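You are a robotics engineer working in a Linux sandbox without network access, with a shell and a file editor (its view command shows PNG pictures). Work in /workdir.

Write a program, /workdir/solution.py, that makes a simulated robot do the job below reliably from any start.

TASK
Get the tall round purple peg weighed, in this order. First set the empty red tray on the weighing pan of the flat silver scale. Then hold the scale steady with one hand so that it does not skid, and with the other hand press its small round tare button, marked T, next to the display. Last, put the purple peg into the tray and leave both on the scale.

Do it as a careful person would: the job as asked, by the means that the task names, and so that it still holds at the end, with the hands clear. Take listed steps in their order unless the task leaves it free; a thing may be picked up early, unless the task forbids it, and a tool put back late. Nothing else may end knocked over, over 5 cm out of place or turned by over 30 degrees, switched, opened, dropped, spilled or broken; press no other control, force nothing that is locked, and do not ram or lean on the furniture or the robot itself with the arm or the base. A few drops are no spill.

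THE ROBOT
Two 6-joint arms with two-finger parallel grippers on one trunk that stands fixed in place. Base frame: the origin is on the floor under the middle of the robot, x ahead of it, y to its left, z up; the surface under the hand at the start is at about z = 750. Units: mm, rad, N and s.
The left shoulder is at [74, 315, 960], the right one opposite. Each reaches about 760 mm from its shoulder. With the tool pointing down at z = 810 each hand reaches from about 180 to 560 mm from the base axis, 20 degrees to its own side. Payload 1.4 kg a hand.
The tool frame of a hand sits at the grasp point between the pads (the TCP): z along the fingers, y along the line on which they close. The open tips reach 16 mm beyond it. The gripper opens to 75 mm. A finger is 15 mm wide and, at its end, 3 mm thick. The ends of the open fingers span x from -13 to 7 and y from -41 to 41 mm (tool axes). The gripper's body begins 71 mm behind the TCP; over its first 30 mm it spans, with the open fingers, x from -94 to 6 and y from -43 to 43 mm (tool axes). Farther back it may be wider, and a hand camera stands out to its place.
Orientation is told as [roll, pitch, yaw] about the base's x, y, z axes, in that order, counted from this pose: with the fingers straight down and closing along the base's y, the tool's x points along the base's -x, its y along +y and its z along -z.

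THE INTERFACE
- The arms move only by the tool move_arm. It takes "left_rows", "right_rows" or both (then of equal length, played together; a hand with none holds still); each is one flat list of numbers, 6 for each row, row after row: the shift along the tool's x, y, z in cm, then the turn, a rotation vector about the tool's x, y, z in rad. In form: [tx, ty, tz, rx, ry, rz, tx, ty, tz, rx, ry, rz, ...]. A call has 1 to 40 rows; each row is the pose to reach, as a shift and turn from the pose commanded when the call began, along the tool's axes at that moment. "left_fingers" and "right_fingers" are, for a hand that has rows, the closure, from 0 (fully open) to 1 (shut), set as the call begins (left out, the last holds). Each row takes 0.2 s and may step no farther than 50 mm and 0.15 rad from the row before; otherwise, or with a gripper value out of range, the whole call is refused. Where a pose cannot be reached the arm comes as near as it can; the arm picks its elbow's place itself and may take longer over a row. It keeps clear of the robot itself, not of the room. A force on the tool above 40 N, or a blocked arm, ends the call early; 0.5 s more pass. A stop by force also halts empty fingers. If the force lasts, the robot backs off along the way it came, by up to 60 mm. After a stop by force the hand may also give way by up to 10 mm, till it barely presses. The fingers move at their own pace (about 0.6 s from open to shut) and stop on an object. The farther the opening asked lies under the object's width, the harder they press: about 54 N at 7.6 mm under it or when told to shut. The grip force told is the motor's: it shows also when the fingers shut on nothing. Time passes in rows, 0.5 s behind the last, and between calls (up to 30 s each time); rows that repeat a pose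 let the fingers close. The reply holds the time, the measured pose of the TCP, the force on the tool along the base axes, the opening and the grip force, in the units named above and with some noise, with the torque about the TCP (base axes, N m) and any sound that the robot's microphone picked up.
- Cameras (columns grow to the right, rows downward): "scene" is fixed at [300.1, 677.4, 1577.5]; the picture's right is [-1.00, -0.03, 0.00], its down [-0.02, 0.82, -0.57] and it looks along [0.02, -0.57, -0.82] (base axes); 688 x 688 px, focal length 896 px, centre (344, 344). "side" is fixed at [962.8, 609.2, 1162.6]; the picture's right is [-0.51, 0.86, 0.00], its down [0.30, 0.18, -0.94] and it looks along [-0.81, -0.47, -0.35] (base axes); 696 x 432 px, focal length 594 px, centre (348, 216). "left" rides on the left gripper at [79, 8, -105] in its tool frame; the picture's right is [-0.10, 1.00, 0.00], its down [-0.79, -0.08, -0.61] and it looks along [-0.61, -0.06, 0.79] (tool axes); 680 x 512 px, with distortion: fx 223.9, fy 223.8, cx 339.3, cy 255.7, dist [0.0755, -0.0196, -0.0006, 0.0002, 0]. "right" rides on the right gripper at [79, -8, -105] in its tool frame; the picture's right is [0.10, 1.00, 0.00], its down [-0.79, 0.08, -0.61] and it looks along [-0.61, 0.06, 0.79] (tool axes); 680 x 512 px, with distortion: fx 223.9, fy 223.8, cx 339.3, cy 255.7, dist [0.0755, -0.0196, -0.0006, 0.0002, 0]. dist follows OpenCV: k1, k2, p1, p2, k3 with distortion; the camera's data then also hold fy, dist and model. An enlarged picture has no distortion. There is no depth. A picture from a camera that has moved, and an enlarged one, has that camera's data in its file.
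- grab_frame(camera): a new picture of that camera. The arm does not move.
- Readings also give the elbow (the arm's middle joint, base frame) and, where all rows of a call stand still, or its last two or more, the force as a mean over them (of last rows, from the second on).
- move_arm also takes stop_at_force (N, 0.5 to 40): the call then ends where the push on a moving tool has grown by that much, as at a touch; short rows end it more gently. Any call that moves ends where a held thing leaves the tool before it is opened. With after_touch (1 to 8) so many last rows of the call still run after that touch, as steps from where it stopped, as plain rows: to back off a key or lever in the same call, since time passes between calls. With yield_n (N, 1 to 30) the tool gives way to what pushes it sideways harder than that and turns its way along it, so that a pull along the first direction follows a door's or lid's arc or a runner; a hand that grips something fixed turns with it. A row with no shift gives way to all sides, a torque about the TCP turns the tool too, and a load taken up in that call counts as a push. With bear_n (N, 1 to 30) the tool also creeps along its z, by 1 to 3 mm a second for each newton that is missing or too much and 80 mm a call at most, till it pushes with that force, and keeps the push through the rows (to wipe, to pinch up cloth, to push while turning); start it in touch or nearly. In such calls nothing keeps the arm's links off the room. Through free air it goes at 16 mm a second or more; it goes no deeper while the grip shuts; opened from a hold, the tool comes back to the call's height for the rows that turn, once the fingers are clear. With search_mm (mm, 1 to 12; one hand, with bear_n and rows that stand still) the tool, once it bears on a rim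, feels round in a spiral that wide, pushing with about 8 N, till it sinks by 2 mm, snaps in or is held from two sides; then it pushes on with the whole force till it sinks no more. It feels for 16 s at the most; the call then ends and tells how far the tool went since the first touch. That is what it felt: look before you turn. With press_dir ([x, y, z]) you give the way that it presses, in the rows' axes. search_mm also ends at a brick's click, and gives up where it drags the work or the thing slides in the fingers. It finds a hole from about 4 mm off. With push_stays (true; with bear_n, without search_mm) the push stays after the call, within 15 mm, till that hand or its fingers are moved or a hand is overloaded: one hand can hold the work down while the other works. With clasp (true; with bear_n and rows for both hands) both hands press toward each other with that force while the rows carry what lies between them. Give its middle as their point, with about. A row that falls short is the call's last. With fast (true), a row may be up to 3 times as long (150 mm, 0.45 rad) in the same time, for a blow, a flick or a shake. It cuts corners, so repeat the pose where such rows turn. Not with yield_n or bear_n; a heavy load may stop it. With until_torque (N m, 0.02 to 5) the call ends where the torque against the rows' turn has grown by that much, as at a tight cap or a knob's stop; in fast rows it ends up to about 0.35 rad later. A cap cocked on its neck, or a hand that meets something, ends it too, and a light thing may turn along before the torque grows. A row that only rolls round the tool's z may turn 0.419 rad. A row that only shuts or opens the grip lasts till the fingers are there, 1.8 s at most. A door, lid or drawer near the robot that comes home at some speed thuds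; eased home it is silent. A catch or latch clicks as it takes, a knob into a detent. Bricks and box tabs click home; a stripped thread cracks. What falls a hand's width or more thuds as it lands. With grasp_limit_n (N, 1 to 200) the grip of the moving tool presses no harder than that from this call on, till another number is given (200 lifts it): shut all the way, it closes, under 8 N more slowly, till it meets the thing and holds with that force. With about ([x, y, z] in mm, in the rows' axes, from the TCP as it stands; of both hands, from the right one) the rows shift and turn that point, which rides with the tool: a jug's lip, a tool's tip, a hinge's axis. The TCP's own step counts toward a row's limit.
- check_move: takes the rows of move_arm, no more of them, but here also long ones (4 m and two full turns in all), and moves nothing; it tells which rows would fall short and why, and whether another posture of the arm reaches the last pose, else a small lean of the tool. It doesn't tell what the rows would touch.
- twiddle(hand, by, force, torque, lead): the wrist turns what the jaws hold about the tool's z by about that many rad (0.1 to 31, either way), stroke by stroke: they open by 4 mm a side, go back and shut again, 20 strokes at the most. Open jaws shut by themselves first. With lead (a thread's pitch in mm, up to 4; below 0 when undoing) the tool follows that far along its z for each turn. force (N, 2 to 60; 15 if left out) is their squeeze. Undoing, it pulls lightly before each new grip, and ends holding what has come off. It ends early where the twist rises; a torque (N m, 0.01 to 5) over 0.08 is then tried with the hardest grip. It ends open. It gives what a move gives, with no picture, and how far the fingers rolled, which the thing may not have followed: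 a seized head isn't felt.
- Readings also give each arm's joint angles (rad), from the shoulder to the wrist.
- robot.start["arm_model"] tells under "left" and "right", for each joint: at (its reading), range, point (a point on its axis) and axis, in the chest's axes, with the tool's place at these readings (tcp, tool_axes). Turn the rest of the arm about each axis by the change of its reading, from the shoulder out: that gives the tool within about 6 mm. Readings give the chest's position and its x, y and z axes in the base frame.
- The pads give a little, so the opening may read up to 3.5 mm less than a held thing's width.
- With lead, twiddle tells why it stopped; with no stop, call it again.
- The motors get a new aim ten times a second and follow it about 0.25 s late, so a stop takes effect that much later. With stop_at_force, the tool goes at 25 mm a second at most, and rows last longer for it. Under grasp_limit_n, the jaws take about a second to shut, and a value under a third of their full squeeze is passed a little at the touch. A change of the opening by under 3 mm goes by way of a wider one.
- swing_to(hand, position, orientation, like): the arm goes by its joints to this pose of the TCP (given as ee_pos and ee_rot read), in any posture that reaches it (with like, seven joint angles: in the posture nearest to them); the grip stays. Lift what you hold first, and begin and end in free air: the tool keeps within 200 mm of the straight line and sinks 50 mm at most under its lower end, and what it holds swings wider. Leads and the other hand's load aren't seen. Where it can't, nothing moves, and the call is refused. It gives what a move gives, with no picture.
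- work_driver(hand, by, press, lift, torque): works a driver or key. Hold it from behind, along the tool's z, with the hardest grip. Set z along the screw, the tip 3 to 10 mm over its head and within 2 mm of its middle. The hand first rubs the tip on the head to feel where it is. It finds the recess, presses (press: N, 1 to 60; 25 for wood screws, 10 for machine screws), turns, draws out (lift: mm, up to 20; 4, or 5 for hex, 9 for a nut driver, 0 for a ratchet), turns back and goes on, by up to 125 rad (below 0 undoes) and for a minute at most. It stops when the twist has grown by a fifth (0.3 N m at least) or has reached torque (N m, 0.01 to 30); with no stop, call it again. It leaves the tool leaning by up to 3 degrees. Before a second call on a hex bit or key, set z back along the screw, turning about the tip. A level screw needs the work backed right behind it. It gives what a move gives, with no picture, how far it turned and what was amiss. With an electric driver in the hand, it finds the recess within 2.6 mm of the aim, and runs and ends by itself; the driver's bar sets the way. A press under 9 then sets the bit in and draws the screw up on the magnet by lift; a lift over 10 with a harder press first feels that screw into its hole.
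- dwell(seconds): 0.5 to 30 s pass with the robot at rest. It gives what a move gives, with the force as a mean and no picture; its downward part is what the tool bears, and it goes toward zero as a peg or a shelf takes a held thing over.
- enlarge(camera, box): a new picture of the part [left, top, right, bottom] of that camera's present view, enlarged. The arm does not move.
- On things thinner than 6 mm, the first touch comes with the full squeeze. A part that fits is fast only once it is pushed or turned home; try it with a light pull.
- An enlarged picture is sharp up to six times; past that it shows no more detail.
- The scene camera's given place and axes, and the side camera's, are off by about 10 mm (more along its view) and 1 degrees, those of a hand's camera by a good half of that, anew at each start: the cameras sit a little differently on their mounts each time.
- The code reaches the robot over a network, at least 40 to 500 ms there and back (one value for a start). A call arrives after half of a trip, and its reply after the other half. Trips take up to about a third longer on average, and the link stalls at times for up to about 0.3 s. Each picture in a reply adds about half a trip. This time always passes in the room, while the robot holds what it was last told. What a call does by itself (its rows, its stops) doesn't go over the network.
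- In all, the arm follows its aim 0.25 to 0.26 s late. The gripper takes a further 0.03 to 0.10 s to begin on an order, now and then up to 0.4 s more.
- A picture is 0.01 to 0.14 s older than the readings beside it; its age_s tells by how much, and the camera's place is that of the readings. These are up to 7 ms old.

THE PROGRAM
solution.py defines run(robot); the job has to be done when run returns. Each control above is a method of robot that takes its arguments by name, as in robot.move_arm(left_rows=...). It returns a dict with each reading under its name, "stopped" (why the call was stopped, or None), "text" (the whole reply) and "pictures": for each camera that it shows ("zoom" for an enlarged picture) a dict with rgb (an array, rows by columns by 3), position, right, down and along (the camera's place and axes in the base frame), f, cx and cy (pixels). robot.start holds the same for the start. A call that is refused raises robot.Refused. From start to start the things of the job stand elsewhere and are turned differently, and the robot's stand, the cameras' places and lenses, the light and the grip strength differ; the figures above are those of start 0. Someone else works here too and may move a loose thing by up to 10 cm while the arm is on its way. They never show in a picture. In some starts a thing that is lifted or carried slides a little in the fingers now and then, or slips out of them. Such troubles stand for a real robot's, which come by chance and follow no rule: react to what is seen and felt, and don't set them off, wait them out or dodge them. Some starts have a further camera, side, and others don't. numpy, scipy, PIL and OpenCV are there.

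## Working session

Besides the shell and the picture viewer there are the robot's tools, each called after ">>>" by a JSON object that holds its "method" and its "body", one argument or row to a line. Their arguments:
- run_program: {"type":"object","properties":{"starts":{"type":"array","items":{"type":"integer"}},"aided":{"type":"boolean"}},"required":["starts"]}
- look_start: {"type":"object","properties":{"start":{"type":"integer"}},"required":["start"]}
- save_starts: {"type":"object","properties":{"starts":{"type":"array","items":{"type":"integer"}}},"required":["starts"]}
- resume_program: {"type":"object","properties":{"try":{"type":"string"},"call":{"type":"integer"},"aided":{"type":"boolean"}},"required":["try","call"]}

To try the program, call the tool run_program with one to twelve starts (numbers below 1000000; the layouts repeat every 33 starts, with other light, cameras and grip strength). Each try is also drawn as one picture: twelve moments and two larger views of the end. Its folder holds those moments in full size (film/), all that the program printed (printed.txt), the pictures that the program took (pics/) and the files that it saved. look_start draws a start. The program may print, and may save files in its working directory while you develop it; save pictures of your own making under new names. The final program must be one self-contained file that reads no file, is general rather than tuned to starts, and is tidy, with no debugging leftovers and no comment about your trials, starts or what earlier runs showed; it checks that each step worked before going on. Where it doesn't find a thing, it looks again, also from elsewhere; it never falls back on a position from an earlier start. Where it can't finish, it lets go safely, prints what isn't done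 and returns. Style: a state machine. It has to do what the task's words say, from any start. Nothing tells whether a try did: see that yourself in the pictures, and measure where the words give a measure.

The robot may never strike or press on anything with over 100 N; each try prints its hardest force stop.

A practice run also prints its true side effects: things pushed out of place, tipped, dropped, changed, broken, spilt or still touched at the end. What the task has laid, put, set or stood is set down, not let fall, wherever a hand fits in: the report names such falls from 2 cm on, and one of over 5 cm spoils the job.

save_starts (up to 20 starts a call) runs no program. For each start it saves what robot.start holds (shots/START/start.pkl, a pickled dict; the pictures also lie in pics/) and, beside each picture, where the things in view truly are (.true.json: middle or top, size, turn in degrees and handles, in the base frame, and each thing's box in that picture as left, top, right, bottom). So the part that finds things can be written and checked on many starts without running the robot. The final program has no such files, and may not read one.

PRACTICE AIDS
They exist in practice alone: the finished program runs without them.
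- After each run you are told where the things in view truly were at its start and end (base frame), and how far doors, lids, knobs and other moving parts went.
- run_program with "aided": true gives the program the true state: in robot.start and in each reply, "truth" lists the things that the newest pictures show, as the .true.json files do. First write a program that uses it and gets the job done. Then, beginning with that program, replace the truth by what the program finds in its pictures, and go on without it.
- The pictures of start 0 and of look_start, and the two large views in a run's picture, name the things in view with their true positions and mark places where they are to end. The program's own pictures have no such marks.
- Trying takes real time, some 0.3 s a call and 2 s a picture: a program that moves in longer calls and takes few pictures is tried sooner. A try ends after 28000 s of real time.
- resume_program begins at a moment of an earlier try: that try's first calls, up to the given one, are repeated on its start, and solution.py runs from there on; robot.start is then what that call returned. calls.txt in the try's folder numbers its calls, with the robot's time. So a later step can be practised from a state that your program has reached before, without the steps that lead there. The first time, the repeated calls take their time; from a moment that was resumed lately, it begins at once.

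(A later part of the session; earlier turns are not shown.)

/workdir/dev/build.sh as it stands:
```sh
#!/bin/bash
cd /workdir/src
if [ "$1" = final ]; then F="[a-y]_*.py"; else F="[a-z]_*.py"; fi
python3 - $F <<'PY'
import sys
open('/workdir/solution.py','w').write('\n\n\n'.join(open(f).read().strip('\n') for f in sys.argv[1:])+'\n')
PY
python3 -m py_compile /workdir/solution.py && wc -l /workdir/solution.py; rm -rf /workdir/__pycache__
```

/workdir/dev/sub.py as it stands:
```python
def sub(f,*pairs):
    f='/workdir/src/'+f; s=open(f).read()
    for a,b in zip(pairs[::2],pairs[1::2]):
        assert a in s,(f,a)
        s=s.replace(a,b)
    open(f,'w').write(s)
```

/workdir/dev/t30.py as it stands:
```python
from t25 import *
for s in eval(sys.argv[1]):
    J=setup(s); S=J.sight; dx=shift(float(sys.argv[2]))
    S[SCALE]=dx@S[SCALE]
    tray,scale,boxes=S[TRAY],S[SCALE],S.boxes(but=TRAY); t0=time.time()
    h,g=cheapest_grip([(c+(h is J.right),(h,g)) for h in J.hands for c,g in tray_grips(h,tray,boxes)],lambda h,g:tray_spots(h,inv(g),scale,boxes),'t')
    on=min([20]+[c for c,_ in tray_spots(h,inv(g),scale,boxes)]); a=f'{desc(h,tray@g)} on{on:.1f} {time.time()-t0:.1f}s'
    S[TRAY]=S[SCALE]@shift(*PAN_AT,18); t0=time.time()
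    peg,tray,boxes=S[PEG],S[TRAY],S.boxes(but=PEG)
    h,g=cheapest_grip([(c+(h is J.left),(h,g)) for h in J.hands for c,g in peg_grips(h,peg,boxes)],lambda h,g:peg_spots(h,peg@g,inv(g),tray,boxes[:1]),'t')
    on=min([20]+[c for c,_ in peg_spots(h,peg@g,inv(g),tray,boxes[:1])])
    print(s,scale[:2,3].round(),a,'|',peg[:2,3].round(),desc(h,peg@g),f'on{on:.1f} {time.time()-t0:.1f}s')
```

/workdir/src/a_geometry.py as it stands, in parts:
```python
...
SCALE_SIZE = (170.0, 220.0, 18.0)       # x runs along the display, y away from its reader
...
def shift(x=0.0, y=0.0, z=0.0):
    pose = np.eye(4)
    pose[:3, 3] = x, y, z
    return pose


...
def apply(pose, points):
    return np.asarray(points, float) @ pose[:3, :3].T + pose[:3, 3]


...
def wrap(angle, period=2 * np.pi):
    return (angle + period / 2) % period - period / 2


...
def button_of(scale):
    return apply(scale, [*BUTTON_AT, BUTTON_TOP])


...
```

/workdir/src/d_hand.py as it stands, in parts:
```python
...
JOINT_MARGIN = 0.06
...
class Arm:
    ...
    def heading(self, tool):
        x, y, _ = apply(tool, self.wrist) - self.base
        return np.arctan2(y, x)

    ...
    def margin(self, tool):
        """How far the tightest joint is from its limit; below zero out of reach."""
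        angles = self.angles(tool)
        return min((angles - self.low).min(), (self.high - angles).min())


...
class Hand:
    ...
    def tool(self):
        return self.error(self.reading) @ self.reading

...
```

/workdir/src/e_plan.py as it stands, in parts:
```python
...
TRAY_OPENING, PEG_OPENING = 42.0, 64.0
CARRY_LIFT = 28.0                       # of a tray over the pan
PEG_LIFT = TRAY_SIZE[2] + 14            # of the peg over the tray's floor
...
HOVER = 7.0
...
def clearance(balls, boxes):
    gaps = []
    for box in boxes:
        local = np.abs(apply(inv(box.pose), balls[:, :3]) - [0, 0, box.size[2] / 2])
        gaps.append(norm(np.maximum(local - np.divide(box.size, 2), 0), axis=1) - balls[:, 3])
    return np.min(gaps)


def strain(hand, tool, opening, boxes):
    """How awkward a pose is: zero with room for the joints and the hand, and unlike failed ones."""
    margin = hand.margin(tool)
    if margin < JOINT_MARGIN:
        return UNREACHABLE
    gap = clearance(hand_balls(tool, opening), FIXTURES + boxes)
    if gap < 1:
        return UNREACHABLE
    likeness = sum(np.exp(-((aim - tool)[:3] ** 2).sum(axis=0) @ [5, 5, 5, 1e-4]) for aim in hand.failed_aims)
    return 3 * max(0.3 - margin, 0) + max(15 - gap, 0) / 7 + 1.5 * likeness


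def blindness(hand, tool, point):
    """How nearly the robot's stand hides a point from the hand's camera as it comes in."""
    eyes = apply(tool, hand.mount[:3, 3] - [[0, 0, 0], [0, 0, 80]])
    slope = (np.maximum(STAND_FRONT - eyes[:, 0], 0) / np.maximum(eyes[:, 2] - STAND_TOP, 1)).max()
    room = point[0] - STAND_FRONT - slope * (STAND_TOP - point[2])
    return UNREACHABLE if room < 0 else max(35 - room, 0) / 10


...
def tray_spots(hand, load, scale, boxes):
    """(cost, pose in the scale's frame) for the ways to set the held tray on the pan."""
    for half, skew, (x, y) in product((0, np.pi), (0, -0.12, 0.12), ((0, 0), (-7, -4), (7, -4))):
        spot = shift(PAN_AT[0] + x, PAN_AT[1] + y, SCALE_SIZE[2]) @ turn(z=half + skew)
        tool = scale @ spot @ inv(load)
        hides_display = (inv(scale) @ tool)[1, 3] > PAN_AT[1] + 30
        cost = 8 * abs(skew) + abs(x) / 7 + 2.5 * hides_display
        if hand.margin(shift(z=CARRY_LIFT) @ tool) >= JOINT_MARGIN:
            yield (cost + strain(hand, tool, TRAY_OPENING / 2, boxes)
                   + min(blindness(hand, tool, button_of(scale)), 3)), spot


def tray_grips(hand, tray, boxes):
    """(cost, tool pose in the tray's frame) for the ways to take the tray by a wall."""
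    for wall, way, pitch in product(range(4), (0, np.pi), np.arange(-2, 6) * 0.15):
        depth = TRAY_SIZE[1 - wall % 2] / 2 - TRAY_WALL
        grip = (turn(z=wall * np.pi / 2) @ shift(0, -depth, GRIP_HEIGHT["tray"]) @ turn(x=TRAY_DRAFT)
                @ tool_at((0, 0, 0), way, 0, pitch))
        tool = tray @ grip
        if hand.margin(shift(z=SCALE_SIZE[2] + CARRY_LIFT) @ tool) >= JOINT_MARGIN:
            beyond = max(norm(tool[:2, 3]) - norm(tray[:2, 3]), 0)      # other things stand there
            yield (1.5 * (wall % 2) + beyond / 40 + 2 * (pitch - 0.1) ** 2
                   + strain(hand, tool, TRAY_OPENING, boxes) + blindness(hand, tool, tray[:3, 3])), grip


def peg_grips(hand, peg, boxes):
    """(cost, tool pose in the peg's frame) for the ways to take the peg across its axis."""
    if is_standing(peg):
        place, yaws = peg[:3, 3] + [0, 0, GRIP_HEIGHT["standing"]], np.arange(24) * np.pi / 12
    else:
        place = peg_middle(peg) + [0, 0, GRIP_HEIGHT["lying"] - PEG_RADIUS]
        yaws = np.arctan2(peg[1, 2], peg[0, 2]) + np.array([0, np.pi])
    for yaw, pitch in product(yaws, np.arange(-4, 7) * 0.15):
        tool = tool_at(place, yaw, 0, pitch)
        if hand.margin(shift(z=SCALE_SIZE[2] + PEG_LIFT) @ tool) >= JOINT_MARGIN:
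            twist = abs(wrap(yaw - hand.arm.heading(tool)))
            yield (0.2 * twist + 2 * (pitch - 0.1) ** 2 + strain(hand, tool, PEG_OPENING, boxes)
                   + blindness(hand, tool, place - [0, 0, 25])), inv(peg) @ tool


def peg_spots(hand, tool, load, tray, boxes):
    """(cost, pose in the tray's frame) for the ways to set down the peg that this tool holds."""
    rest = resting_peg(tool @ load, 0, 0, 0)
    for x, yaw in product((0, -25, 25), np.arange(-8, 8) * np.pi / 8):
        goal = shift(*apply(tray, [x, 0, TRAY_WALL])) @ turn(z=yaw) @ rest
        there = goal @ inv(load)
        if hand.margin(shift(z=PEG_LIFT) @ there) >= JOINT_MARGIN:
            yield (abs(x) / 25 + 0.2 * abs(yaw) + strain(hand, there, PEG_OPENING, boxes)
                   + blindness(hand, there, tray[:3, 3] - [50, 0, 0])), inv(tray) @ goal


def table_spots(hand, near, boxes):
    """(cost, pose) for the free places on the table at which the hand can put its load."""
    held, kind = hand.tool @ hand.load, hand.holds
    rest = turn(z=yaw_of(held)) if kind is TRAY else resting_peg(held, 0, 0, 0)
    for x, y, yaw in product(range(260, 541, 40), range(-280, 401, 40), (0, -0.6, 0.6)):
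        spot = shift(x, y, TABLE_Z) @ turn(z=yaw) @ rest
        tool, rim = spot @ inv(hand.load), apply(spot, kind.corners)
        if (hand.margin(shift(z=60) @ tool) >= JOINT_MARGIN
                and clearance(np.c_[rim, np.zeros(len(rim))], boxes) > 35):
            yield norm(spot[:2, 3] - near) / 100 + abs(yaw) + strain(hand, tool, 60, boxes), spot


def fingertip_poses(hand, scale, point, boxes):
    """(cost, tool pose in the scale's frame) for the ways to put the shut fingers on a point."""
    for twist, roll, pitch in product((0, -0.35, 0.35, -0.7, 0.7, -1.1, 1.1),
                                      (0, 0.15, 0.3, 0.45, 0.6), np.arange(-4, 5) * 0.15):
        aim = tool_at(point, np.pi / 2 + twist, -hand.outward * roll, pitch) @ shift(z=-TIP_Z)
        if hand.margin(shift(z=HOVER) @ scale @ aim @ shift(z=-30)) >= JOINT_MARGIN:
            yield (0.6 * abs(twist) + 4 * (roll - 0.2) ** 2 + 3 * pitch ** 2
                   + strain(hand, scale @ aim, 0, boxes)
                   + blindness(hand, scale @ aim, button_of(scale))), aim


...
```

```bash
cd /workdir/dev; python3 - <<'EOF'
from sub import sub
sub('d_hand.py','''        """How far the tightest joint is from its limit; below zero out of reach."""
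        angles = self.angles(tool)
        return min((angles - self.low).min(), (self.high - angles).min())''',
'''        """How far the tightest joint is from its limit.  A nearly straight elbow counts less."""
        angles = self.angles(tool)
        return min((angles - self.low).min(), (self.high - angles).min(), angles[2] ** 2 / 2)''')
sub('e_plan.py',
'''def strain(hand, tool, opening, boxes):
    """How awkward a pose is: zero with room for the joints and the hand, and unlike failed ones."""
    margin = hand.margin(tool)
''','''def strain(hand, tool, lift, opening, boxes):
    """How awkward it is to work at a pose and rise from it by `lift`.

    It is zero with room for the joints and the hand, at a pose unlike those that failed."""
    margin = min(hand.margin(tool), hand.margin(shift(z=lift) @ tool))
''',
'''        cost = 8 * abs(skew) + abs(x) / 7 + 2.5 * hides_display
        if hand.margin(shift(z=CARRY_LIFT) @ tool) >= JOINT_MARGIN:
            yield (cost + strain(hand, tool, TRAY_OPENING / 2, boxes)
                   + min(blindness(hand, tool, button_of(scale)), 3)), spot
''','''        yield (8 * abs(skew) + abs(x) / 7 + 2.5 * hides_display
               + strain(hand, tool, CARRY_LIFT, TRAY_OPENING / 2, boxes)
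               + min(blindness(hand, tool, button_of(scale)), 3)), spot
''',
'''        if hand.margin(shift(z=SCALE_SIZE[2] + CARRY_LIFT) @ tool) >= JOINT_MARGIN:
            beyond = max(norm(tool[:2, 3]) - norm(tray[:2, 3]), 0)      # other things stand there
            yield (1.5 * (wall % 2) + beyond / 40 + 2 * (pitch - 0.1) ** 2
                   + strain(hand, tool, TRAY_OPENING, boxes) + blindness(hand, tool, tray[:3, 3])), grip
''','''        beyond = max(norm(tool[:2, 3]) - norm(tray[:2, 3]), 0)          # other things stand there
        yield (1.5 * (wall % 2) + beyond / 40 + 2 * (pitch - 0.1) ** 2
               + strain(hand, tool, SCALE_SIZE[2] + CARRY_LIFT, TRAY_OPENING, boxes)
               + blindness(hand, tool, tray[:3, 3])), grip
''',
'''        if hand.margin(shift(z=SCALE_SIZE[2] + PEG_LIFT) @ tool) >= JOINT_MARGIN:
            twist = abs(wrap(yaw - hand.arm.heading(tool)))
            yield (0.2 * twist + 2 * (pitch - 0.1) ** 2 + strain(hand, tool, PEG_OPENING, boxes)
                   + blindness(hand, tool, place - [0, 0, 25])), inv(peg) @ tool
''','''        yield (0.2 * abs(wrap(yaw - hand.arm.heading(tool))) + 2 * (pitch - 0.1) ** 2
               + strain(hand, tool, SCALE_SIZE[2] + PEG_LIFT, PEG_OPENING, boxes)
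               + blindness(hand, tool, place - [0, 0, 25])), inv(peg) @ tool
''',
'''        if hand.margin(shift(z=PEG_LIFT) @ there) >= JOINT_MARGIN:
            yield (abs(x) / 25 + 0.2 * abs(yaw) + strain(hand, there, PEG_OPENING, boxes)
                   + blindness(hand, there, tray[:3, 3] - [50, 0, 0])), inv(tray) @ goal
''','''        yield (abs(x) / 25 + 0.2 * abs(yaw) + strain(hand, there, PEG_LIFT, PEG_OPENING, boxes)
               + blindness(hand, there, tray[:3, 3] - [50, 0, 0])), inv(tray) @ goal
''',
'''        tool, rim = spot @ inv(hand.load), apply(spot, kind.corners)
        if (hand.margin(shift(z=60) @ tool) >= JOINT_MARGIN
                and clearance(np.c_[rim, np.zeros(len(rim))], boxes) > 35):
            yield norm(spot[:2, 3] - near) / 100 + abs(yaw) + strain(hand, tool, 60, boxes), spot
''','''        tool, rim = spot @ inv(hand.load), apply(spot, kind.corners)
        if clearance(np.c_[rim, np.zeros(len(rim))], boxes) > 35:
            yield (norm(spot[:2, 3] - near) / 100 + abs(yaw)
                   + strain(hand, tool, SCALE_SIZE[2] + PEG_LIFT, PEG_OPENING, boxes)), spot
''',
'''        if hand.margin(shift(z=HOVER) @ scale @ aim @ shift(z=-30)) >= JOINT_MARGIN:
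            yield (0.6 * abs(twist) + 4 * (roll - 0.2) ** 2 + 3 * pitch ** 2
                   + strain(hand, scale @ aim, 0, boxes)
                   + blindness(hand, scale @ aim, button_of(scale))), aim
''','''        yield (0.6 * abs(twist) + 4 * (roll - 0.2) ** 2 + 3 * pitch ** 2
               + strain(hand, scale @ aim, 30 + HOVER, 0, boxes)
               + blindness(hand, scale @ aim, button_of(scale))), aim
''')
EOF
python3 t30.py "[0,2,3,8,10,17,18,19,20,26,28,29]" 0; python3 t30.py "[29,2]" 70; python3 t25.py "[2,7,18,20,21,22,26,28,29]" 0 | cut -d'|' -f1
```

```text
0 [410.  71.] l y-1.4 r0.12 p0.15 m0.60 g195 on0.0 0.0s | [ 247. -231.] r y1.8 r-0.00 p0.45 m0.41 g32 on0.1 0.6s
2 [489.  59.] l y-1.8 r0.12 p0.15 m0.29 g82 on0.0 0.1s | [ 382. -182.] r y0.5 r0.00 p0.60 m0.61 g59 on0.0 0.8s
3 [481.  27.] l y0.1 r0.12 p0.30 m1.10 g118 on0.0 0.0s | [ 255. -125.] r y1.3 r-0.00 p0.60 m0.37 g18 on0.0 0.6s
8 [490. -32.] l y-0.8 r0.12 p0.45 m0.45 g284 on0.0 0.0s | [ 289. -117.] r y1.0 r-0.00 p0.45 m0.58 g23 on0.0 0.5s
10 [454.   6.] l y0.3 r0.13 p0.60 m0.41 g283 on0.0 0.0s | [ 422. -229.] r y0.3 r-0.00 p0.45 m0.88 g93 on0.0 0.4s
17 [383.  96.] l y-1.1 r0.12 p0.15 m0.78 g107 on0.0 0.0s | [ 222. -198.] r y-0.0 r0.00 p-0.15 m0.69 g43 on0.8 0.3s
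18 [354.  16.] l y0.2 r0.12 p0.15 m0.63 g190 on0.0 0.0s | [ 194. -165.] r y-0.0 r0.00 p-0.45 m0.68 g16 on0.2 0.1s
19 [370.  80.] l y-1.5 r0.12 p0.15 m0.58 g164 on0.0 0.0s | [ 214. -211.] r y0.5 r-0.00 p-0.15 m0.67 g30 on0.4 0.2s
20 [298. -11.] l y0.7 r0.12 p0.15 m0.78 g162 on0.5 0.1s | [ 308. -247.] r y0.3 r-0.00 p0.15 m0.71 g27 on0.0 0.1s
26 [ 478. -111.] l y0.6 r0.13 p0.60 m0.77 g225 on0.0 0.1s | [ 290. -326.] r y-0.3 r-0.00 p0.15 m0.62 g20 on0.1 0.2s
28 [293. -18.] l y-1.3 r0.12 p0.15 m0.79 g262 on0.0 0.0s | [ 304. -188.] r y0.5 r0.00 p0.15 m0.77 g31 on0.0 0.1s
29 [552. -65.] l y0.2 r0.13 p0.60 m0.69 g208 on0.2 0.1s | [ 258. -289.] r y1.3 r-0.00 p0.60 m0.40 g21 on0.1 0.8s
29 [622. -65.] l y0.1 r0.13 p0.75 m0.94 g203 on2.6 0.1s | [ 258. -289.] r y1.3 r0.00 p0.75 m0.35 g20 on0.4 1.0s
2 [559.  59.] l y-1.8 r0.12 p0.30 m0.18 g84 on0.2 0.1s | [ 382. -182.] r y0.5 r-0.00 p0.75 m0.46 g54 on0.4 1.2s
2 b436 0.1 l y0.5 r-0.30 p-0.00 m1.13 g92 ; r y0.4 r0.30 p0.15 m0.56 g153 
7 b235 0.3 l y-0.1 r-0.15 p0.00 m0.94 g15 ; r y-0.4 r0.30 p-0.15 m0.63 g25 
18 b260 0.3 l y-0.2 r-0.30 p0.00 m0.89 g17 ; r y-0.5 r0.15 p0.00 m0.73 g18 
20 b198 3.8 l y-0.1 r-0.30 p-0.15 m0.86 g23 ; r y-0.7 r0.00 p-0.30 m0.55 g14 
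21 b218 0.8 l y-0.2 r-0.15 p0.00 m0.79 g15 ; r y-0.9 r0.15 p-0.30 m0.42 g17 
22 b221 0.6 l y0.1 r-0.30 p-0.15 m0.76 g23 ; r y-0.5 r0.15 p-0.15 m0.69 g28 
26 b381 0.1 l y-0.2 r-0.30 p-0.00 m0.34 g134 ; r y-0.2 r0.30 p0.00 m1.07 g90 
28 b207 2.2 l y0.6 r-0.32 p-0.58 m0.66 g30 ; r y0.7 r0.30 p-0.00 m0.86 g14 
29 b483 0.1 l y0.3 r-0.30 p-0.00 m0.40 g158 ; r y0.2 r0.30 p0.15 m0.61 g187 
```

```bash
cd /workdir; dev/build.sh
```

```text
1464 /workdir/solution.py
```

>>> {"method": "run_program", "body": {
  "starts": [99,109,110,111,112,113,114,115,116,117,118,161]
}}

```text
start 99: the program ran to its end; ended at 135 s after 106 calls; force stops 0; side effects: none; picture: runs/015_start99/film.png
truly, at the start (base frame, mm): sorting tray middle [478.0, 351.0, 764.0], turned -80.0 degrees; bench scale pan top [428.0, 68.0, 768.0], turned -101.0 degrees; bench scale middle [410.0, 71.0, 759.0], turned -101.0 degrees; bench scale tare button middle [315.0, 33.0, 769.0], slid to -0.0 (shut 0.0, open 2.0); thick peg middle [247.0, -231.0, 785.0], turned 160.0 degrees; sponge middle [540.0, 510.0, 766.0]; measuring beaker middle [660.0, 350.0, 800.0], turned -90.0 degrees; cube middle [246.0, -363.0, 762.0], turned -26.0 degrees; small spray bottle middle [520.0, 670.0, 862.0], turned -70.0 degrees; dial middle [220.0, 670.0, 798.0], turned to 0.0 degrees (shut 0.0, open 355.0); small spray bottle trigger middle [510.0, 699.0, 930.0], turned to -0.0 degrees (shut 0.0, open 20.0); kitchen timer middle [220.0, 670.0, 767.0], turned -80.0 degrees
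truly, at the end (base frame, mm): sorting tray middle [428.0, 67.0, 782.0], turned -101.0 degrees; bench scale pan top [428.0, 67.0, 768.0], turned -101.0 degrees; bench scale middle [410.0, 71.0, 759.0], turned -101.0 degrees; bench scale tare button middle [315.0, 32.0, 769.0], slid to -0.0 (shut 0.0, open 2.0); thick peg middle [430.0, 67.0, 807.0], turned 161.0 degrees; cube middle [246.0, -363.0, 762.0], turned -26.0 degrees; cube middle [295.0, -483.0, 797.0], turned -44.0 degrees; plain wooden block middle [295.0, -477.0, 767.0], turned -63.0 degrees; cube middle [421.0, -493.0, 762.0], turned -28.0 degrees; cube middle [216.0, -518.0, 762.0], turned -64.0 degrees; cube middle [301.0, -569.0, 787.0], turned -56.0 degrees; cube middle [300.0, -570.0, 762.0], turned -60.0 degrees; cube middle [266.0, -571.0, 762.0], turned -90.0 degrees; plain wooden block middle [412.0, -552.0, 767.0], turned -61.0 degrees; cube middle [485.0, -509.0, 762.0], turned -26.0 degrees; sponge middle [540.0, 510.0, 766.0]
truly, parts that move: bench scale tare button slides from 0 (shut) to 2 (open) mm: -0 at the start, -0 to 2 on the way, -0 at the end; dial turns from 0 (shut) to 355 (open) degrees: 0 at the start, 0 to 0 on the way, 0 at the end; small spray bottle trigger turns from 0 (shut) to 20 (open) degrees: -0 at the start, -0 to -0 on the way, -0 at the end
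Done: the peg stands in the tray on the tared scale.
calls 107 cpu 10

start 109: the program ran to its end; ended at 388 s after 244 calls; force stops 0; side effects: none; picture: runs/015_start109/film.png
truly, at the start (base frame, mm): sorting tray middle [604.0, 281.0, 764.0], turned 17.0 degrees; bench scale pan top [468.0, 17.0, 768.0], turned -51.0 degrees; bench scale middle [454.0, 6.0, 759.0], turned -51.0 degrees; bench scale tare button middle [422.0, -91.0, 769.0], slid to -0.0 (shut 0.0, open 2.0); thick peg middle [422.0, -229.0, 785.0], turned 88.0 degrees; dial middle [320.0, 670.0, 798.0], turned to 0.0 degrees (shut 0.0, open 355.0); kitchen timer middle [320.0, 670.0, 767.0], turned -80.0 degrees; cube middle [346.0, -363.0, 762.0], turned -26.0 degrees; cube middle [275.0, -461.0, 762.0], turned -82.0 degrees; cube middle [395.0, -483.0, 797.0], turned -44.0 degrees; plain wooden block middle [395.0, -477.0, 767.0], turned -63.0 degrees; small spray bottle trigger middle [610.0, 699.0, 930.0], turned to -0.0 degrees (shut 0.0, open 20.0); cube middle [316.0, -518.0, 762.0], turned -64.0 degrees; small spray bottle middle [620.0, 670.0, 862.0], turned -70.0 degrees; sponge middle [640.0, 510.0, 766.0]
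truly, at the end (base frame, mm): sorting tray middle [467.0, 18.0, 782.0], turned -50.0 degrees; bench scale pan top [468.0, 17.0, 768.0], turned -50.0 degrees; bench scale middle [454.0, 5.0, 759.0], turned -50.0 degrees; bench scale tare button middle [423.0, -92.0, 769.0], slid to -0.0 (shut 0.0, open 2.0); thick peg middle [471.0, 26.0, 807.0], turned 93.0 degrees; cube middle [346.0, -363.0, 762.0], turned -26.0 degrees; cube middle [275.0, -461.0, 762.0], turned -82.0 degrees; cube middle [395.0, -483.0, 797.0], turned -44.0 degrees; plain wooden block middle [395.0, -477.0, 767.0], turned -63.0 degrees; cube middle [316.0, -518.0, 762.0], turned -64.0 degrees; cube middle [401.0, -569.0, 787.0], turned -56.0 degrees; cube middle [366.0, -571.0, 762.0], turned -90.0 degrees; cube middle [400.0, -570.0, 762.0], turned -60.0 degrees; cube middle [521.0, -493.0, 762.0], turned -28.0 degrees; cube middle [257.0, -612.0, 762.0], turned -105.0 degrees; plain wooden block middle [512.0, -552.0, 767.0], turned -61.0 degrees
truly, parts that move: bench scale tare button slides from 0 (shut) to 2 (open) mm: -0 at the start, -0 to 1.8 on the way, -0 at the end; dial turns from 0 (shut) to 355 (open) degrees: 0 at the start, 0 to 0 on the way, 0 at the end; small spray bottle trigger turns from 0 (shut) to 20 (open) degrees: -0 at the start, -0 to -0 on the way, -0 at the end
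grasp_tray: the tray is somewhere else
press_tare: the scale is no longer held
press_tare: the scale is no longer held
press_tare: the scale is no longer held
press_tare: the scale is no longer held
Done: the peg stands in the tray on the tared scale.
calls 245 cpu 24

start 110: the program ran to its end; ended at 165 s after 97 calls; force stops 0; side effects: none; picture: runs/015_start110/film.png
truly, at the start (base frame, mm): sorting tray middle [534.0, 203.0, 764.0], turned -107.0 degrees; bench scale pan top [487.0, -33.0, 768.0], turned -100.0 degrees; bench scale middle [469.0, -30.0, 759.0], turned -100.0 degrees; bench scale tare button middle [375.0, -70.0, 769.0], slid to -0.0 (shut 0.0, open 2.0); thick peg middle [269.0, -163.0, 785.0], turned -44.0 degrees; dial middle [320.0, 670.0, 798.0], turned to 0.0 degrees (shut 0.0, open 355.0); cube middle [346.0, -363.0, 762.0], turned -26.0 degrees; kitchen timer middle [320.0, 670.0, 767.0], turned -80.0 degrees; cube middle [275.0, -461.0, 762.0], turned -82.0 degrees; cube middle [395.0, -483.0, 797.0], turned -44.0 degrees; plain wooden block middle [395.0, -477.0, 767.0], turned -63.0 degrees; small spray bottle trigger middle [610.0, 699.0, 930.0], turned to -0.0 degrees (shut 0.0, open 20.0); cube middle [316.0, -518.0, 762.0], turned -64.0 degrees
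truly, at the end (base frame, mm): sorting tray middle [488.0, -34.0, 782.0], turned -100.0 degrees; bench scale pan top [487.0, -33.0, 768.0], turned -99.0 degrees; bench scale middle [469.0, -30.0, 759.0], turned -99.0 degrees; bench scale tare button middle [375.0, -70.0, 769.0], slid to -0.0 (shut 0.0, open 2.0); thick peg middle [493.0, -33.0, 807.0], turned -44.0 degrees; cube middle [346.0, -363.0, 762.0], turned -26.0 degrees; cube middle [275.0, -461.0, 762.0], turned -82.0 degrees; cube middle [395.0, -483.0, 797.0], turned -44.0 degrees; plain wooden block middle [395.0, -477.0, 767.0], turned -63.0 degrees; cube middle [316.0, -518.0, 762.0], turned -64.0 degrees; cube middle [401.0, -569.0, 787.0], turned -56.0 degrees; cube middle [366.0, -571.0, 762.0], turned -90.0 degrees; cube middle [400.0, -570.0, 762.0], turned -60.0 degrees; cube middle [521.0, -493.0, 762.0], turned -28.0 degrees; cube middle [257.0, -612.0, 762.0], turned -105.0 degrees; plain wooden block middle [512.0, -552.0, 767.0], turned -61.0 degrees
truly, parts that move: bench scale tare button slides from 0 (shut) to 2 (open) mm: -0 at the start, -0 to 2 on the way, -0 at the end; dial turns from 0 (shut) to 355 (open) degrees: 0 at the start, 0 to 0 on the way, 0 at the end; small spray bottle trigger turns from 0 (shut) to 20 (open) degrees: -0 at the start, -0 to -0 on the way, -0 at the end
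Done: the peg stands in the tray on the tared scale.
calls 98 cpu 9

start 111: the program ran to its end; ended at 112 s after 91 calls; force stops 0; side effects: none; picture: runs/015_start111/film.png
truly, at the start (base frame, mm): sorting tray middle [404.0, 274.0, 764.0], turned 47.0 degrees; bench scale pan top [369.0, -35.0, 768.0], turned -50.0 degrees; bench scale middle [355.0, -47.0, 759.0], turned -50.0 degrees; bench scale tare button middle [325.0, -145.0, 769.0], slid to -0.0 (shut 0.0, open 2.0); thick peg middle [361.0, -235.0, 785.0], turned -155.0 degrees; cube middle [296.0, -313.0, 762.0], turned -26.0 degrees; cube middle [345.0, -433.0, 797.0], turned -44.0 degrees; cube middle [225.0, -411.0, 762.0], turned -82.0 degrees; plain wooden block middle [345.0, -427.0, 767.0], turned -63.0 degrees; cube middle [266.0, -468.0, 762.0], turned -64.0 degrees; cube middle [471.0, -443.0, 762.0], turned -28.0 degrees; cube middle [351.0, -519.0, 787.0], turned -56.0 degrees
truly, at the end (base frame, mm): sorting tray middle [369.0, -37.0, 782.0], turned -50.0 degrees; bench scale pan top [369.0, -36.0, 768.0], turned -50.0 degrees; bench scale middle [355.0, -47.0, 759.0], turned -50.0 degrees; bench scale tare button middle [325.0, -145.0, 769.0], slid to -0.0 (shut 0.0, open 2.0); thick peg middle [369.0, -36.0, 807.0], turned -155.0 degrees; cube middle [345.0, -433.0, 797.0], turned -44.0 degrees; cube middle [296.0, -313.0, 762.0], turned -26.0 degrees; plain wooden block middle [345.0, -427.0, 767.0], turned -63.0 degrees; cube middle [225.0, -411.0, 762.0], turned -82.0 degrees; cube middle [266.0, -468.0, 762.0], turned -64.0 degrees; cube middle [351.0, -519.0, 787.0], turned -56.0 degrees; cube middle [316.0, -521.0, 762.0], turned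 -90.0 degrees; cube middle [350.0, -520.0, 762.0], turned -60.0 degrees; cube middle [471.0, -443.0, 762.0], turned -28.0 degrees; plain wooden block middle [462.0, -502.0, 767.0], turned -61.0 degrees; white cylinder cap middle [415.0, -611.0, 977.0], turned -70.0 degrees
truly, parts that move: bench scale tare button slides from 0 (shut) to 2 (open) mm: -0 at the start, -0 to 2 on the way, -0 at the end; dial turns from 0 (shut) to 355 (open) degrees: 0 at the start, 0 to 0 on the way, 0 at the end
Done: the peg stands in the tray on the tared scale.
calls 92 cpu 7

start 112: the program ran to its end; ended at 145 s after 106 calls; force stops 0; side effects: none; picture: runs/015_start112/film.png
truly, at the start (base frame, mm): sorting tray middle [562.0, 397.0, 764.0], turned -2.0 degrees; bench scale pan top [358.0, 151.0, 768.0], turned -63.0 degrees; bench scale middle [342.0, 143.0, 759.0], turned -63.0 degrees; bench scale tare button middle [290.0, 55.0, 769.0], slid to -0.0 (shut 0.0, open 2.0); thick peg middle [367.0, -127.0, 785.0], turned -47.0 degrees; dial middle [320.0, 720.0, 798.0], turned to 0.0 degrees (shut 0.0, open 355.0); cube middle [346.0, -313.0, 762.0], turned -26.0 degrees; kitchen timer middle [320.0, 720.0, 767.0], turned -80.0 degrees; sponge middle [640.0, 560.0, 766.0]
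truly, at the end (base frame, mm): sorting tray middle [358.0, 151.0, 782.0], turned -63.0 degrees; bench scale pan top [358.0, 151.0, 768.0], turned -63.0 degrees; bench scale middle [342.0, 143.0, 759.0], turned -63.0 degrees; bench scale tare button middle [290.0, 55.0, 769.0], slid to -0.0 (shut 0.0, open 2.0); thick peg middle [364.0, 154.0, 807.0], turned -46.0 degrees; cube middle [346.0, -313.0, 762.0], turned -26.0 degrees; cube middle [275.0, -411.0, 762.0], turned -82.0 degrees; cube middle [395.0, -433.0, 797.0], turned -44.0 degrees; plain wooden block middle [395.0, -427.0, 767.0], turned -63.0 degrees; cube middle [316.0, -468.0, 762.0], turned -64.0 degrees; cube middle [401.0, -519.0, 787.0], turned -56.0 degrees; cube middle [366.0, -521.0, 762.0], turned -90.0 degrees; cube middle [400.0, -520.0, 762.0], turned -60.0 degrees; cube middle [257.0, -562.0, 762.0], turned -105.0 degrees; white cylinder cap middle [465.0, -611.0, 977.0], turned -70.0 degrees; plain wooden block middle [512.0, -502.0, 767.0], turned -61.0 degrees
truly, parts that move: bench scale tare button slides from 0 (shut) to 2 (open) mm: -0 at the start, -0 to 2 on the way, -0 at the end; dial turns from 0 (shut) to 355 (open) degrees: 0 at the start, 0 to 0 on the way, 0 at the end
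grasp_tray: the tray is somewhere else
Done: the peg stands in the tray on the tared scale.
calls 107 cpu 9

start 113: the program ran to its end; ended at 135 s after 99 calls; force stops 0; side effects: none; picture: runs/015_start113/film.png
truly, at the start (base frame, mm): sorting tray middle [415.0, 334.0, 764.0], turned 38.0 degrees; bench scale pan top [421.0, 58.0, 768.0], turned -108.0 degrees; bench scale middle [404.0, 64.0, 759.0], turned -108.0 degrees; bench scale tare button middle [305.0, 39.0, 769.0], slid to -0.0 (shut 0.0, open 2.0); thick peg middle [276.0, -202.0, 785.0], turned -156.0 degrees; cube middle [346.0, -313.0, 762.0], turned -26.0 degrees; cube middle [275.0, -411.0, 762.0], turned -82.0 degrees; cube middle [395.0, -433.0, 797.0], turned -44.0 degrees
truly, at the end (base frame, mm): sorting tray middle [421.0, 58.0, 782.0], turned -107.0 degrees; bench scale pan top [421.0, 58.0, 768.0], turned -108.0 degrees; bench scale middle [404.0, 64.0, 759.0], turned -108.0 degrees; bench scale tare button middle [305.0, 38.0, 769.0], slid to -0.0 (shut 0.0, open 2.0); thick peg middle [425.0, 61.0, 807.0], turned -159.0 degrees; cube middle [346.0, -313.0, 762.0], turned -26.0 degrees; cube middle [275.0, -411.0, 762.0], turned -82.0 degrees; cube middle [395.0, -433.0, 797.0], turned -44.0 degrees; plain wooden block middle [395.0, -427.0, 767.0], turned -63.0 degrees; cube middle [316.0, -468.0, 762.0], turned -64.0 degrees; cube middle [401.0, -519.0, 787.0], turned -56.0 degrees; cube middle [366.0, -521.0, 762.0], turned -90.0 degrees; cube middle [400.0, -520.0, 762.0], turned -60.0 degrees; cube middle [257.0, -562.0, 762.0], turned -105.0 degrees; cube middle [521.0, -443.0, 762.0], turned -28.0 degrees; white cylinder cap middle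 [465.0, -611.0, 977.0], turned -70.0 degrees
truly, parts that move: bench scale tare button slides from 0 (shut) to 2 (open) mm: -0 at the start, -0 to 2 on the way, -0 at the end; dial turns from 0 (shut) to 355 (open) degrees: 0 at the start, 0 to 0 on the way, 0 at the end
Done: the peg stands in the tray on the tared scale.
calls 100 cpu 9

start 114: the program ran to its end; ended at 117 s after 89 calls; force stops 0; side effects: none; picture: runs/015_start114/film.png
truly, at the start (base frame, mm): sorting tray middle [514.0, 223.0, 764.0], turned 24.0 degrees; bench scale pan top [436.0, 17.0, 768.0], turned -95.0 degrees; bench scale middle [418.0, 19.0, 759.0], turned -95.0 degrees; bench scale tare button middle [327.0, -28.0, 769.0], slid to -0.0 (shut 0.0, open 2.0); thick peg middle [492.0, -236.0, 785.0], turned -174.0 degrees; cube middle [446.0, -313.0, 762.0], turned -26.0 degrees; dial middle [420.0, 720.0, 798.0], turned to 0.0 degrees (shut 0.0, open 355.0); kitchen timer middle [420.0, 720.0, 767.0], turned -80.0 degrees; cube middle [375.0, -411.0, 762.0], turned -82.0 degrees; cube middle [495.0, -433.0, 797.0], turned -44.0 degrees; plain wooden block middle [495.0, -427.0, 767.0], turned -63.0 degrees; cube middle [416.0, -468.0, 762.0], turned -64.0 degrees
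truly, at the end (base frame, mm): sorting tray middle [436.0, 18.0, 782.0], turned -95.0 degrees; bench scale pan top [436.0, 17.0, 768.0], turned -95.0 degrees; bench scale middle [418.0, 19.0, 759.0], turned -95.0 degrees; bench scale tare button middle [327.0, -28.0, 769.0], slid to -0.0 (shut 0.0, open 2.0); thick peg middle [438.0, 19.0, 807.0], turned -176.0 degrees; cube middle [375.0, -411.0, 762.0], turned -82.0 degrees; cube middle [446.0, -313.0, 762.0], turned -26.0 degrees; cube middle [416.0, -468.0, 762.0], turned -64.0 degrees; cube middle [495.0, -433.0, 797.0], turned -44.0 degrees; plain wooden block middle [495.0, -427.0, 767.0], turned -63.0 degrees; cube middle [357.0, -562.0, 762.0], turned -105.0 degrees; cube middle [466.0, -521.0, 762.0], turned -90.0 degrees; cube middle [501.0, -519.0, 787.0], turned -56.0 degrees; cube middle [500.0, -520.0, 762.0], turned -60.0 degrees; earth lead middle [370.0, -405.0, 577.0]; white cylinder cap middle [565.0, -612.0, 977.0], turned -70.0 degrees
truly, parts that move: bench scale tare button slides from 0 (shut) to 2 (open) mm: -0 at the start, -0 to 2 on the way, -0 at the end; dial turns from 0 (shut) to 355 (open) degrees: 0 at the start, 0 to 0 on the way, 0 at the end
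Done: the peg stands in the tray on the tared scale.
calls 90 cpu 7

start 115: the program ran to its end; ended at 117 s after 86 calls; force stops 0; side effects: none; picture: runs/015_start115/film.png
truly, at the start (base frame, mm): sorting tray middle [516.0, 344.0, 764.0], turned 119.0 degrees; bench scale pan top [376.0, 102.0, 768.0], turned -96.0 degrees; bench scale middle [358.0, 104.0, 759.0], turned -96.0 degrees; bench scale tare button middle [267.0, 58.0, 769.0], slid to -0.0 (shut 0.0, open 2.0); thick peg middle [360.0, -143.0, 785.0], turned -134.0 degrees; dial middle [270.0, 720.0, 798.0], turned to 0.0 degrees (shut 0.0, open 355.0); kitchen timer middle [270.0, 720.0, 767.0], turned -80.0 degrees; cube middle [296.0, -313.0, 762.0], turned -26.0 degrees; small spray bottle trigger middle [560.0, 749.0, 930.0], turned to -0.0 degrees (shut 0.0, open 20.0); cube middle [225.0, -411.0, 762.0], turned -82.0 degrees
truly, at the end (base frame, mm): sorting tray middle [377.0, 100.0, 782.0], turned 84.0 degrees; bench scale pan top [376.0, 102.0, 768.0], turned -96.0 degrees; bench scale middle [358.0, 104.0, 759.0], turned -96.0 degrees; bench scale tare button middle [267.0, 58.0, 769.0], slid to -0.0 (shut 0.0, open 2.0); thick peg middle [378.0, 100.0, 807.0], turned -134.0 degrees; cube middle [296.0, -313.0, 762.0], turned -26.0 degrees; cube middle [345.0, -433.0, 797.0], turned -44.0 degrees; plain wooden block middle [345.0, -427.0, 767.0], turned -63.0 degrees; cube middle [225.0, -411.0, 762.0], turned -82.0 degrees; cube middle [266.0, -468.0, 762.0], turned -64.0 degrees; cube middle [351.0, -519.0, 787.0], turned -56.0 degrees; cube middle [316.0, -521.0, 762.0], turned -90.0 degrees; cube middle [350.0, -520.0, 762.0], turned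 -60.0 degrees; cube middle [471.0, -443.0, 762.0], turned -28.0 degrees; plain wooden block middle [462.0, -502.0, 767.0], turned -61.0 degrees; white cylinder cap middle [415.0, -611.0, 977.0], turned -70.0 degrees
truly, parts that move: bench scale tare button slides from 0 (shut) to 2 (open) mm: -0 at the start, -0 to 2 on the way, -0 at the end; dial turns from 0 (shut) to 355 (open) degrees: 0 at the start, 0 to 0 on the way, 0 at the end; small spray bottle trigger turns from 0 (shut) to 20 (open) degrees: -0 at the start, -0 to -0 on the way, -0 at the end
Done: the peg stands in the tray on the tared scale.
calls 87 cpu 7

start 116: the program ran to its end; ended at 131 s after 102 calls; force stops 0; side effects: none; picture: runs/015_start116/film.png
truly, at the start (base frame, mm): sorting tray middle [411.0, 416.0, 764.0], turned -61.0 degrees; bench scale pan top [398.0, 106.0, 768.0], turned -55.0 degrees; bench scale middle [383.0, 96.0, 759.0], turned -55.0 degrees; bench scale tare button middle [345.0, 1.0, 769.0], slid to -0.0 (shut 0.0, open 2.0); thick peg middle [222.0, -198.0, 785.0], turned 127.0 degrees; dial middle [270.0, 720.0, 798.0], turned to 0.0 degrees (shut 0.0, open 355.0); kitchen timer middle [270.0, 720.0, 767.0], turned -80.0 degrees; cube middle [296.0, -313.0, 762.0], turned -26.0 degrees; small spray bottle middle [570.0, 720.0, 862.0], turned -70.0 degrees
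truly, at the end (base frame, mm): sorting tray middle [399.0, 105.0, 782.0], turned -55.0 degrees; bench scale pan top [398.0, 106.0, 768.0], turned -55.0 degrees; bench scale middle [383.0, 96.0, 759.0], turned -55.0 degrees; bench scale tare button middle [345.0, 1.0, 769.0], slid to -0.0 (shut 0.0, open 2.0); thick peg middle [402.0, 106.0, 807.0], turned 102.0 degrees; cube middle [296.0, -313.0, 762.0], turned -26.0 degrees; cube middle [345.0, -433.0, 797.0], turned -44.0 degrees; plain wooden block middle [345.0, -427.0, 767.0], turned -63.0 degrees; cube middle [225.0, -411.0, 762.0], turned -82.0 degrees; cube middle [266.0, -468.0, 762.0], turned -64.0 degrees; cube middle [351.0, -519.0, 787.0], turned -56.0 degrees; cube middle [316.0, -521.0, 762.0], turned -90.0 degrees; cube middle [350.0, -520.0, 762.0], turned -60.0 degrees; cube middle [471.0, -443.0, 762.0], turned -28.0 degrees; plain wooden block middle [462.0, -502.0, 767.0], turned -61.0 degrees; white cylinder cap middle [415.0, -611.0, 977.0], turned -70.0 degrees
truly, parts that move: bench scale tare button slides from 0 (shut) to 2 (open) mm: -0 at the start, -0 to 2 on the way, -0 at the end; dial turns from 0 (shut) to 355 (open) degrees: 0 at the start, 0 to 0 on the way, 0 at the end
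grasp_tray: the tray is somewhere else
Done: the peg stands in the tray on the tared scale.
calls 103 cpu 8

start 117: the program ran to its end; ended at 131 s after 87 calls; force stops 0; side effects: none; picture: runs/015_start117/film.png
truly, at the start (base frame, mm): sorting tray middle [482.0, 293.0, 764.0], turned 13.0 degrees; bench scale pan top [372.0, 13.0, 768.0], turned -100.0 degrees; bench scale middle [354.0, 16.0, 759.0], turned -100.0 degrees; bench scale tare button middle [260.0, -23.0, 769.0], slid to -0.0 (shut 0.0, open 2.0); thick peg middle [194.0, -165.0, 785.0], turned 67.0 degrees; cube middle [296.0, -363.0, 762.0], turned -26.0 degrees; sponge middle [590.0, 510.0, 766.0]
truly, at the end (base frame, mm): sorting tray middle [372.0, 14.0, 782.0], turned -100.0 degrees; bench scale pan top [372.0, 13.0, 768.0], turned -100.0 degrees; bench scale middle [354.0, 16.0, 759.0], turned -100.0 degrees; bench scale tare button middle [260.0, -24.0, 769.0], slid to -0.0 (shut 0.0, open 2.0); thick peg middle [370.0, 15.0, 807.0], turned 25.0 degrees; cube middle [296.0, -363.0, 762.0], turned -26.0 degrees; cube middle [345.0, -483.0, 797.0], turned -44.0 degrees; plain wooden block middle [345.0, -477.0, 767.0], turned -63.0 degrees; cube middle [225.0, -461.0, 762.0], turned -82.0 degrees; cube middle [266.0, -518.0, 762.0], turned -64.0 degrees; cube middle [351.0, -569.0, 787.0], turned -56.0 degrees; cube middle [471.0, -493.0, 762.0], turned -28.0 degrees; cube middle [316.0, -571.0, 762.0], turned -90.0 degrees; cube middle [350.0, -570.0, 762.0], turned -60.0 degrees; plain wooden block middle [462.0, -552.0, 767.0], turned -61.0 degrees; cube middle [535.0, -509.0, 762.0], turned -26.0 degrees
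truly, parts that move: bench scale tare button slides from 0 (shut) to 2 (open) mm: -0 at the start, -0 to 2 on the way, -0 at the end; dial turns from 0 (shut) to 355 (open) degrees: 0 at the start, 0 to 0 on the way, 0 at the end
Done: the peg stands in the tray on the tared scale.
calls 88 cpu 8

start 118: the program ran to its end; ended at 122 s after 95 calls; force stops 0; side effects: none; picture: runs/015_start118/film.png
truly, at the start (base frame, mm): sorting tray middle [448.0, 323.0, 764.0], turned -85.0 degrees; bench scale pan top [388.0, 80.0, 768.0], turned -90.0 degrees; bench scale middle [370.0, 80.0, 759.0], turned -90.0 degrees; bench scale tare button middle [284.0, 25.0, 769.0], slid to -0.0 (shut 0.0, open 2.0); thick peg middle [214.0, -211.0, 785.0], turned -167.0 degrees; cube middle [296.0, -313.0, 762.0], turned -26.0 degrees; measuring beaker middle [710.0, 400.0, 800.0], turned -90.0 degrees; sponge middle [590.0, 560.0, 766.0]; cube middle [225.0, -411.0, 762.0], turned -82.0 degrees; cube middle [345.0, -433.0, 797.0], turned -44.0 degrees; plain wooden block middle [345.0, -427.0, 767.0], turned -63.0 degrees
truly, at the end (base frame, mm): sorting tray middle [386.0, 79.0, 782.0], turned -90.0 degrees; bench scale pan top [388.0, 80.0, 768.0], turned -90.0 degrees; bench scale middle [370.0, 80.0, 759.0], turned -90.0 degrees; bench scale tare button middle [284.0, 25.0, 769.0], slid to -0.0 (shut 0.0, open 2.0); thick peg middle [385.0, 81.0, 807.0], turned 146.0 degrees; cube middle [296.0, -313.0, 762.0], turned -26.0 degrees; cube middle [345.0, -433.0, 797.0], turned -44.0 degrees; plain wooden block middle [345.0, -427.0, 767.0], turned -63.0 degrees; cube middle [225.0, -411.0, 762.0], turned -82.0 degrees; cube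 middle [266.0, -468.0, 762.0], turned -64.0 degrees; cube middle [351.0, -519.0, 787.0], turned -56.0 degrees; cube middle [316.0, -521.0, 762.0], turned -90.0 degrees; cube middle [350.0, -520.0, 762.0], turned -60.0 degrees; cube middle [471.0, -443.0, 762.0], turned -28.0 degrees; plain wooden block middle [462.0, -502.0, 767.0], turned -61.0 degrees; white cylinder cap middle [415.0, -611.0, 977.0], turned -70.0 degrees
truly, parts that move: bench scale tare button slides from 0 (shut) to 2 (open) mm: -0 at the start, -0 to 2 on the way, -0 at the end
grasp_tray: the tray is somewhere else
Done: the peg stands in the tray on the tared scale.
calls 96 cpu 7

start 161: the program ran to its end; ended at 246 s after 134 calls; force stops 0; side effects: none; picture: runs/015_start161/film.png
truly, at the start (base frame, mm): sorting tray middle [538.0, 172.0, 764.0], turned -169.0 degrees; bench scale pan top [569.0, -60.0, 768.0], turned -75.0 degrees; bench scale middle [552.0, -65.0, 759.0], turned -75.0 degrees; bench scale tare button middle [484.0, -141.0, 769.0], slid to -0.0 (shut 0.0, open 2.0); thick peg middle [258.0, -289.0, 785.0], turned 86.0 degrees; dial middle [320.0, 620.0, 798.0], turned to 0.0 degrees (shut 0.0, open 355.0); kitchen timer middle [320.0, 620.0, 767.0], turned -80.0 degrees; cube middle [346.0, -413.0, 762.0], turned -26.0 degrees; cube middle [275.0, -511.0, 762.0], turned -82.0 degrees; cube middle [395.0, -533.0, 797.0], turned -44.0 degrees; plain wooden block middle [395.0, -527.0, 767.0], turned -63.0 degrees; small spray bottle middle [620.0, 620.0, 862.0], turned -70.0 degrees; sponge middle [640.0, 460.0, 766.0]; cube middle [316.0, -568.0, 762.0], turned -64.0 degrees; cube middle [521.0, -543.0, 762.0], turned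 -28.0 degrees
truly, at the end (base frame, mm): sorting tray middle [572.0, -60.0, 782.0], turned 106.0 degrees; bench scale pan top [569.0, -61.0, 768.0], turned -75.0 degrees; bench scale middle [552.0, -65.0, 759.0], turned -75.0 degrees; bench scale tare button middle [484.0, -141.0, 769.0], slid to -0.0 (shut 0.0, open 2.0); thick peg middle [579.0, -55.0, 807.0], turned 46.0 degrees; cube middle [346.0, -413.0, 762.0], turned -26.0 degrees; cube middle [275.0, -511.0, 762.0], turned -82.0 degrees; cube middle [395.0, -533.0, 797.0], turned -44.0 degrees; plain wooden block middle [395.0, -527.0, 767.0], turned -63.0 degrees; cube middle [316.0, -568.0, 762.0], turned -64.0 degrees; dial middle [320.0, 620.0, 798.0], turned to 0.0 degrees (shut 0.0, open 355.0); kitchen timer middle [320.0, 620.0, 767.0], turned -80.0 degrees; cube middle [401.0, -619.0, 787.0], turned -56.0 degrees; cube middle [366.0, -621.0, 762.0], turned -90.0 degrees; cube middle [521.0, -543.0, 762.0], turned -28.0 degrees; cube middle [400.0, -620.0, 762.0], turned -60.0 degrees
truly, parts that move: bench scale tare button slides from 0 (shut) to 2 (open) mm: -0 at the start, -0 to 2 on the way, -0 at the end; dial turns from 0 (shut) to 355 (open) degrees: 0 at the start, 0 to 0 on the way, 0 at the end; small spray bottle trigger turns from 0 (shut) to 20 (open) degrees: -0 at the start, -0 to -0 on the way, -0 at the end
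Done: the peg stands in the tray on the tared scale.
calls 135 cpu 11
```

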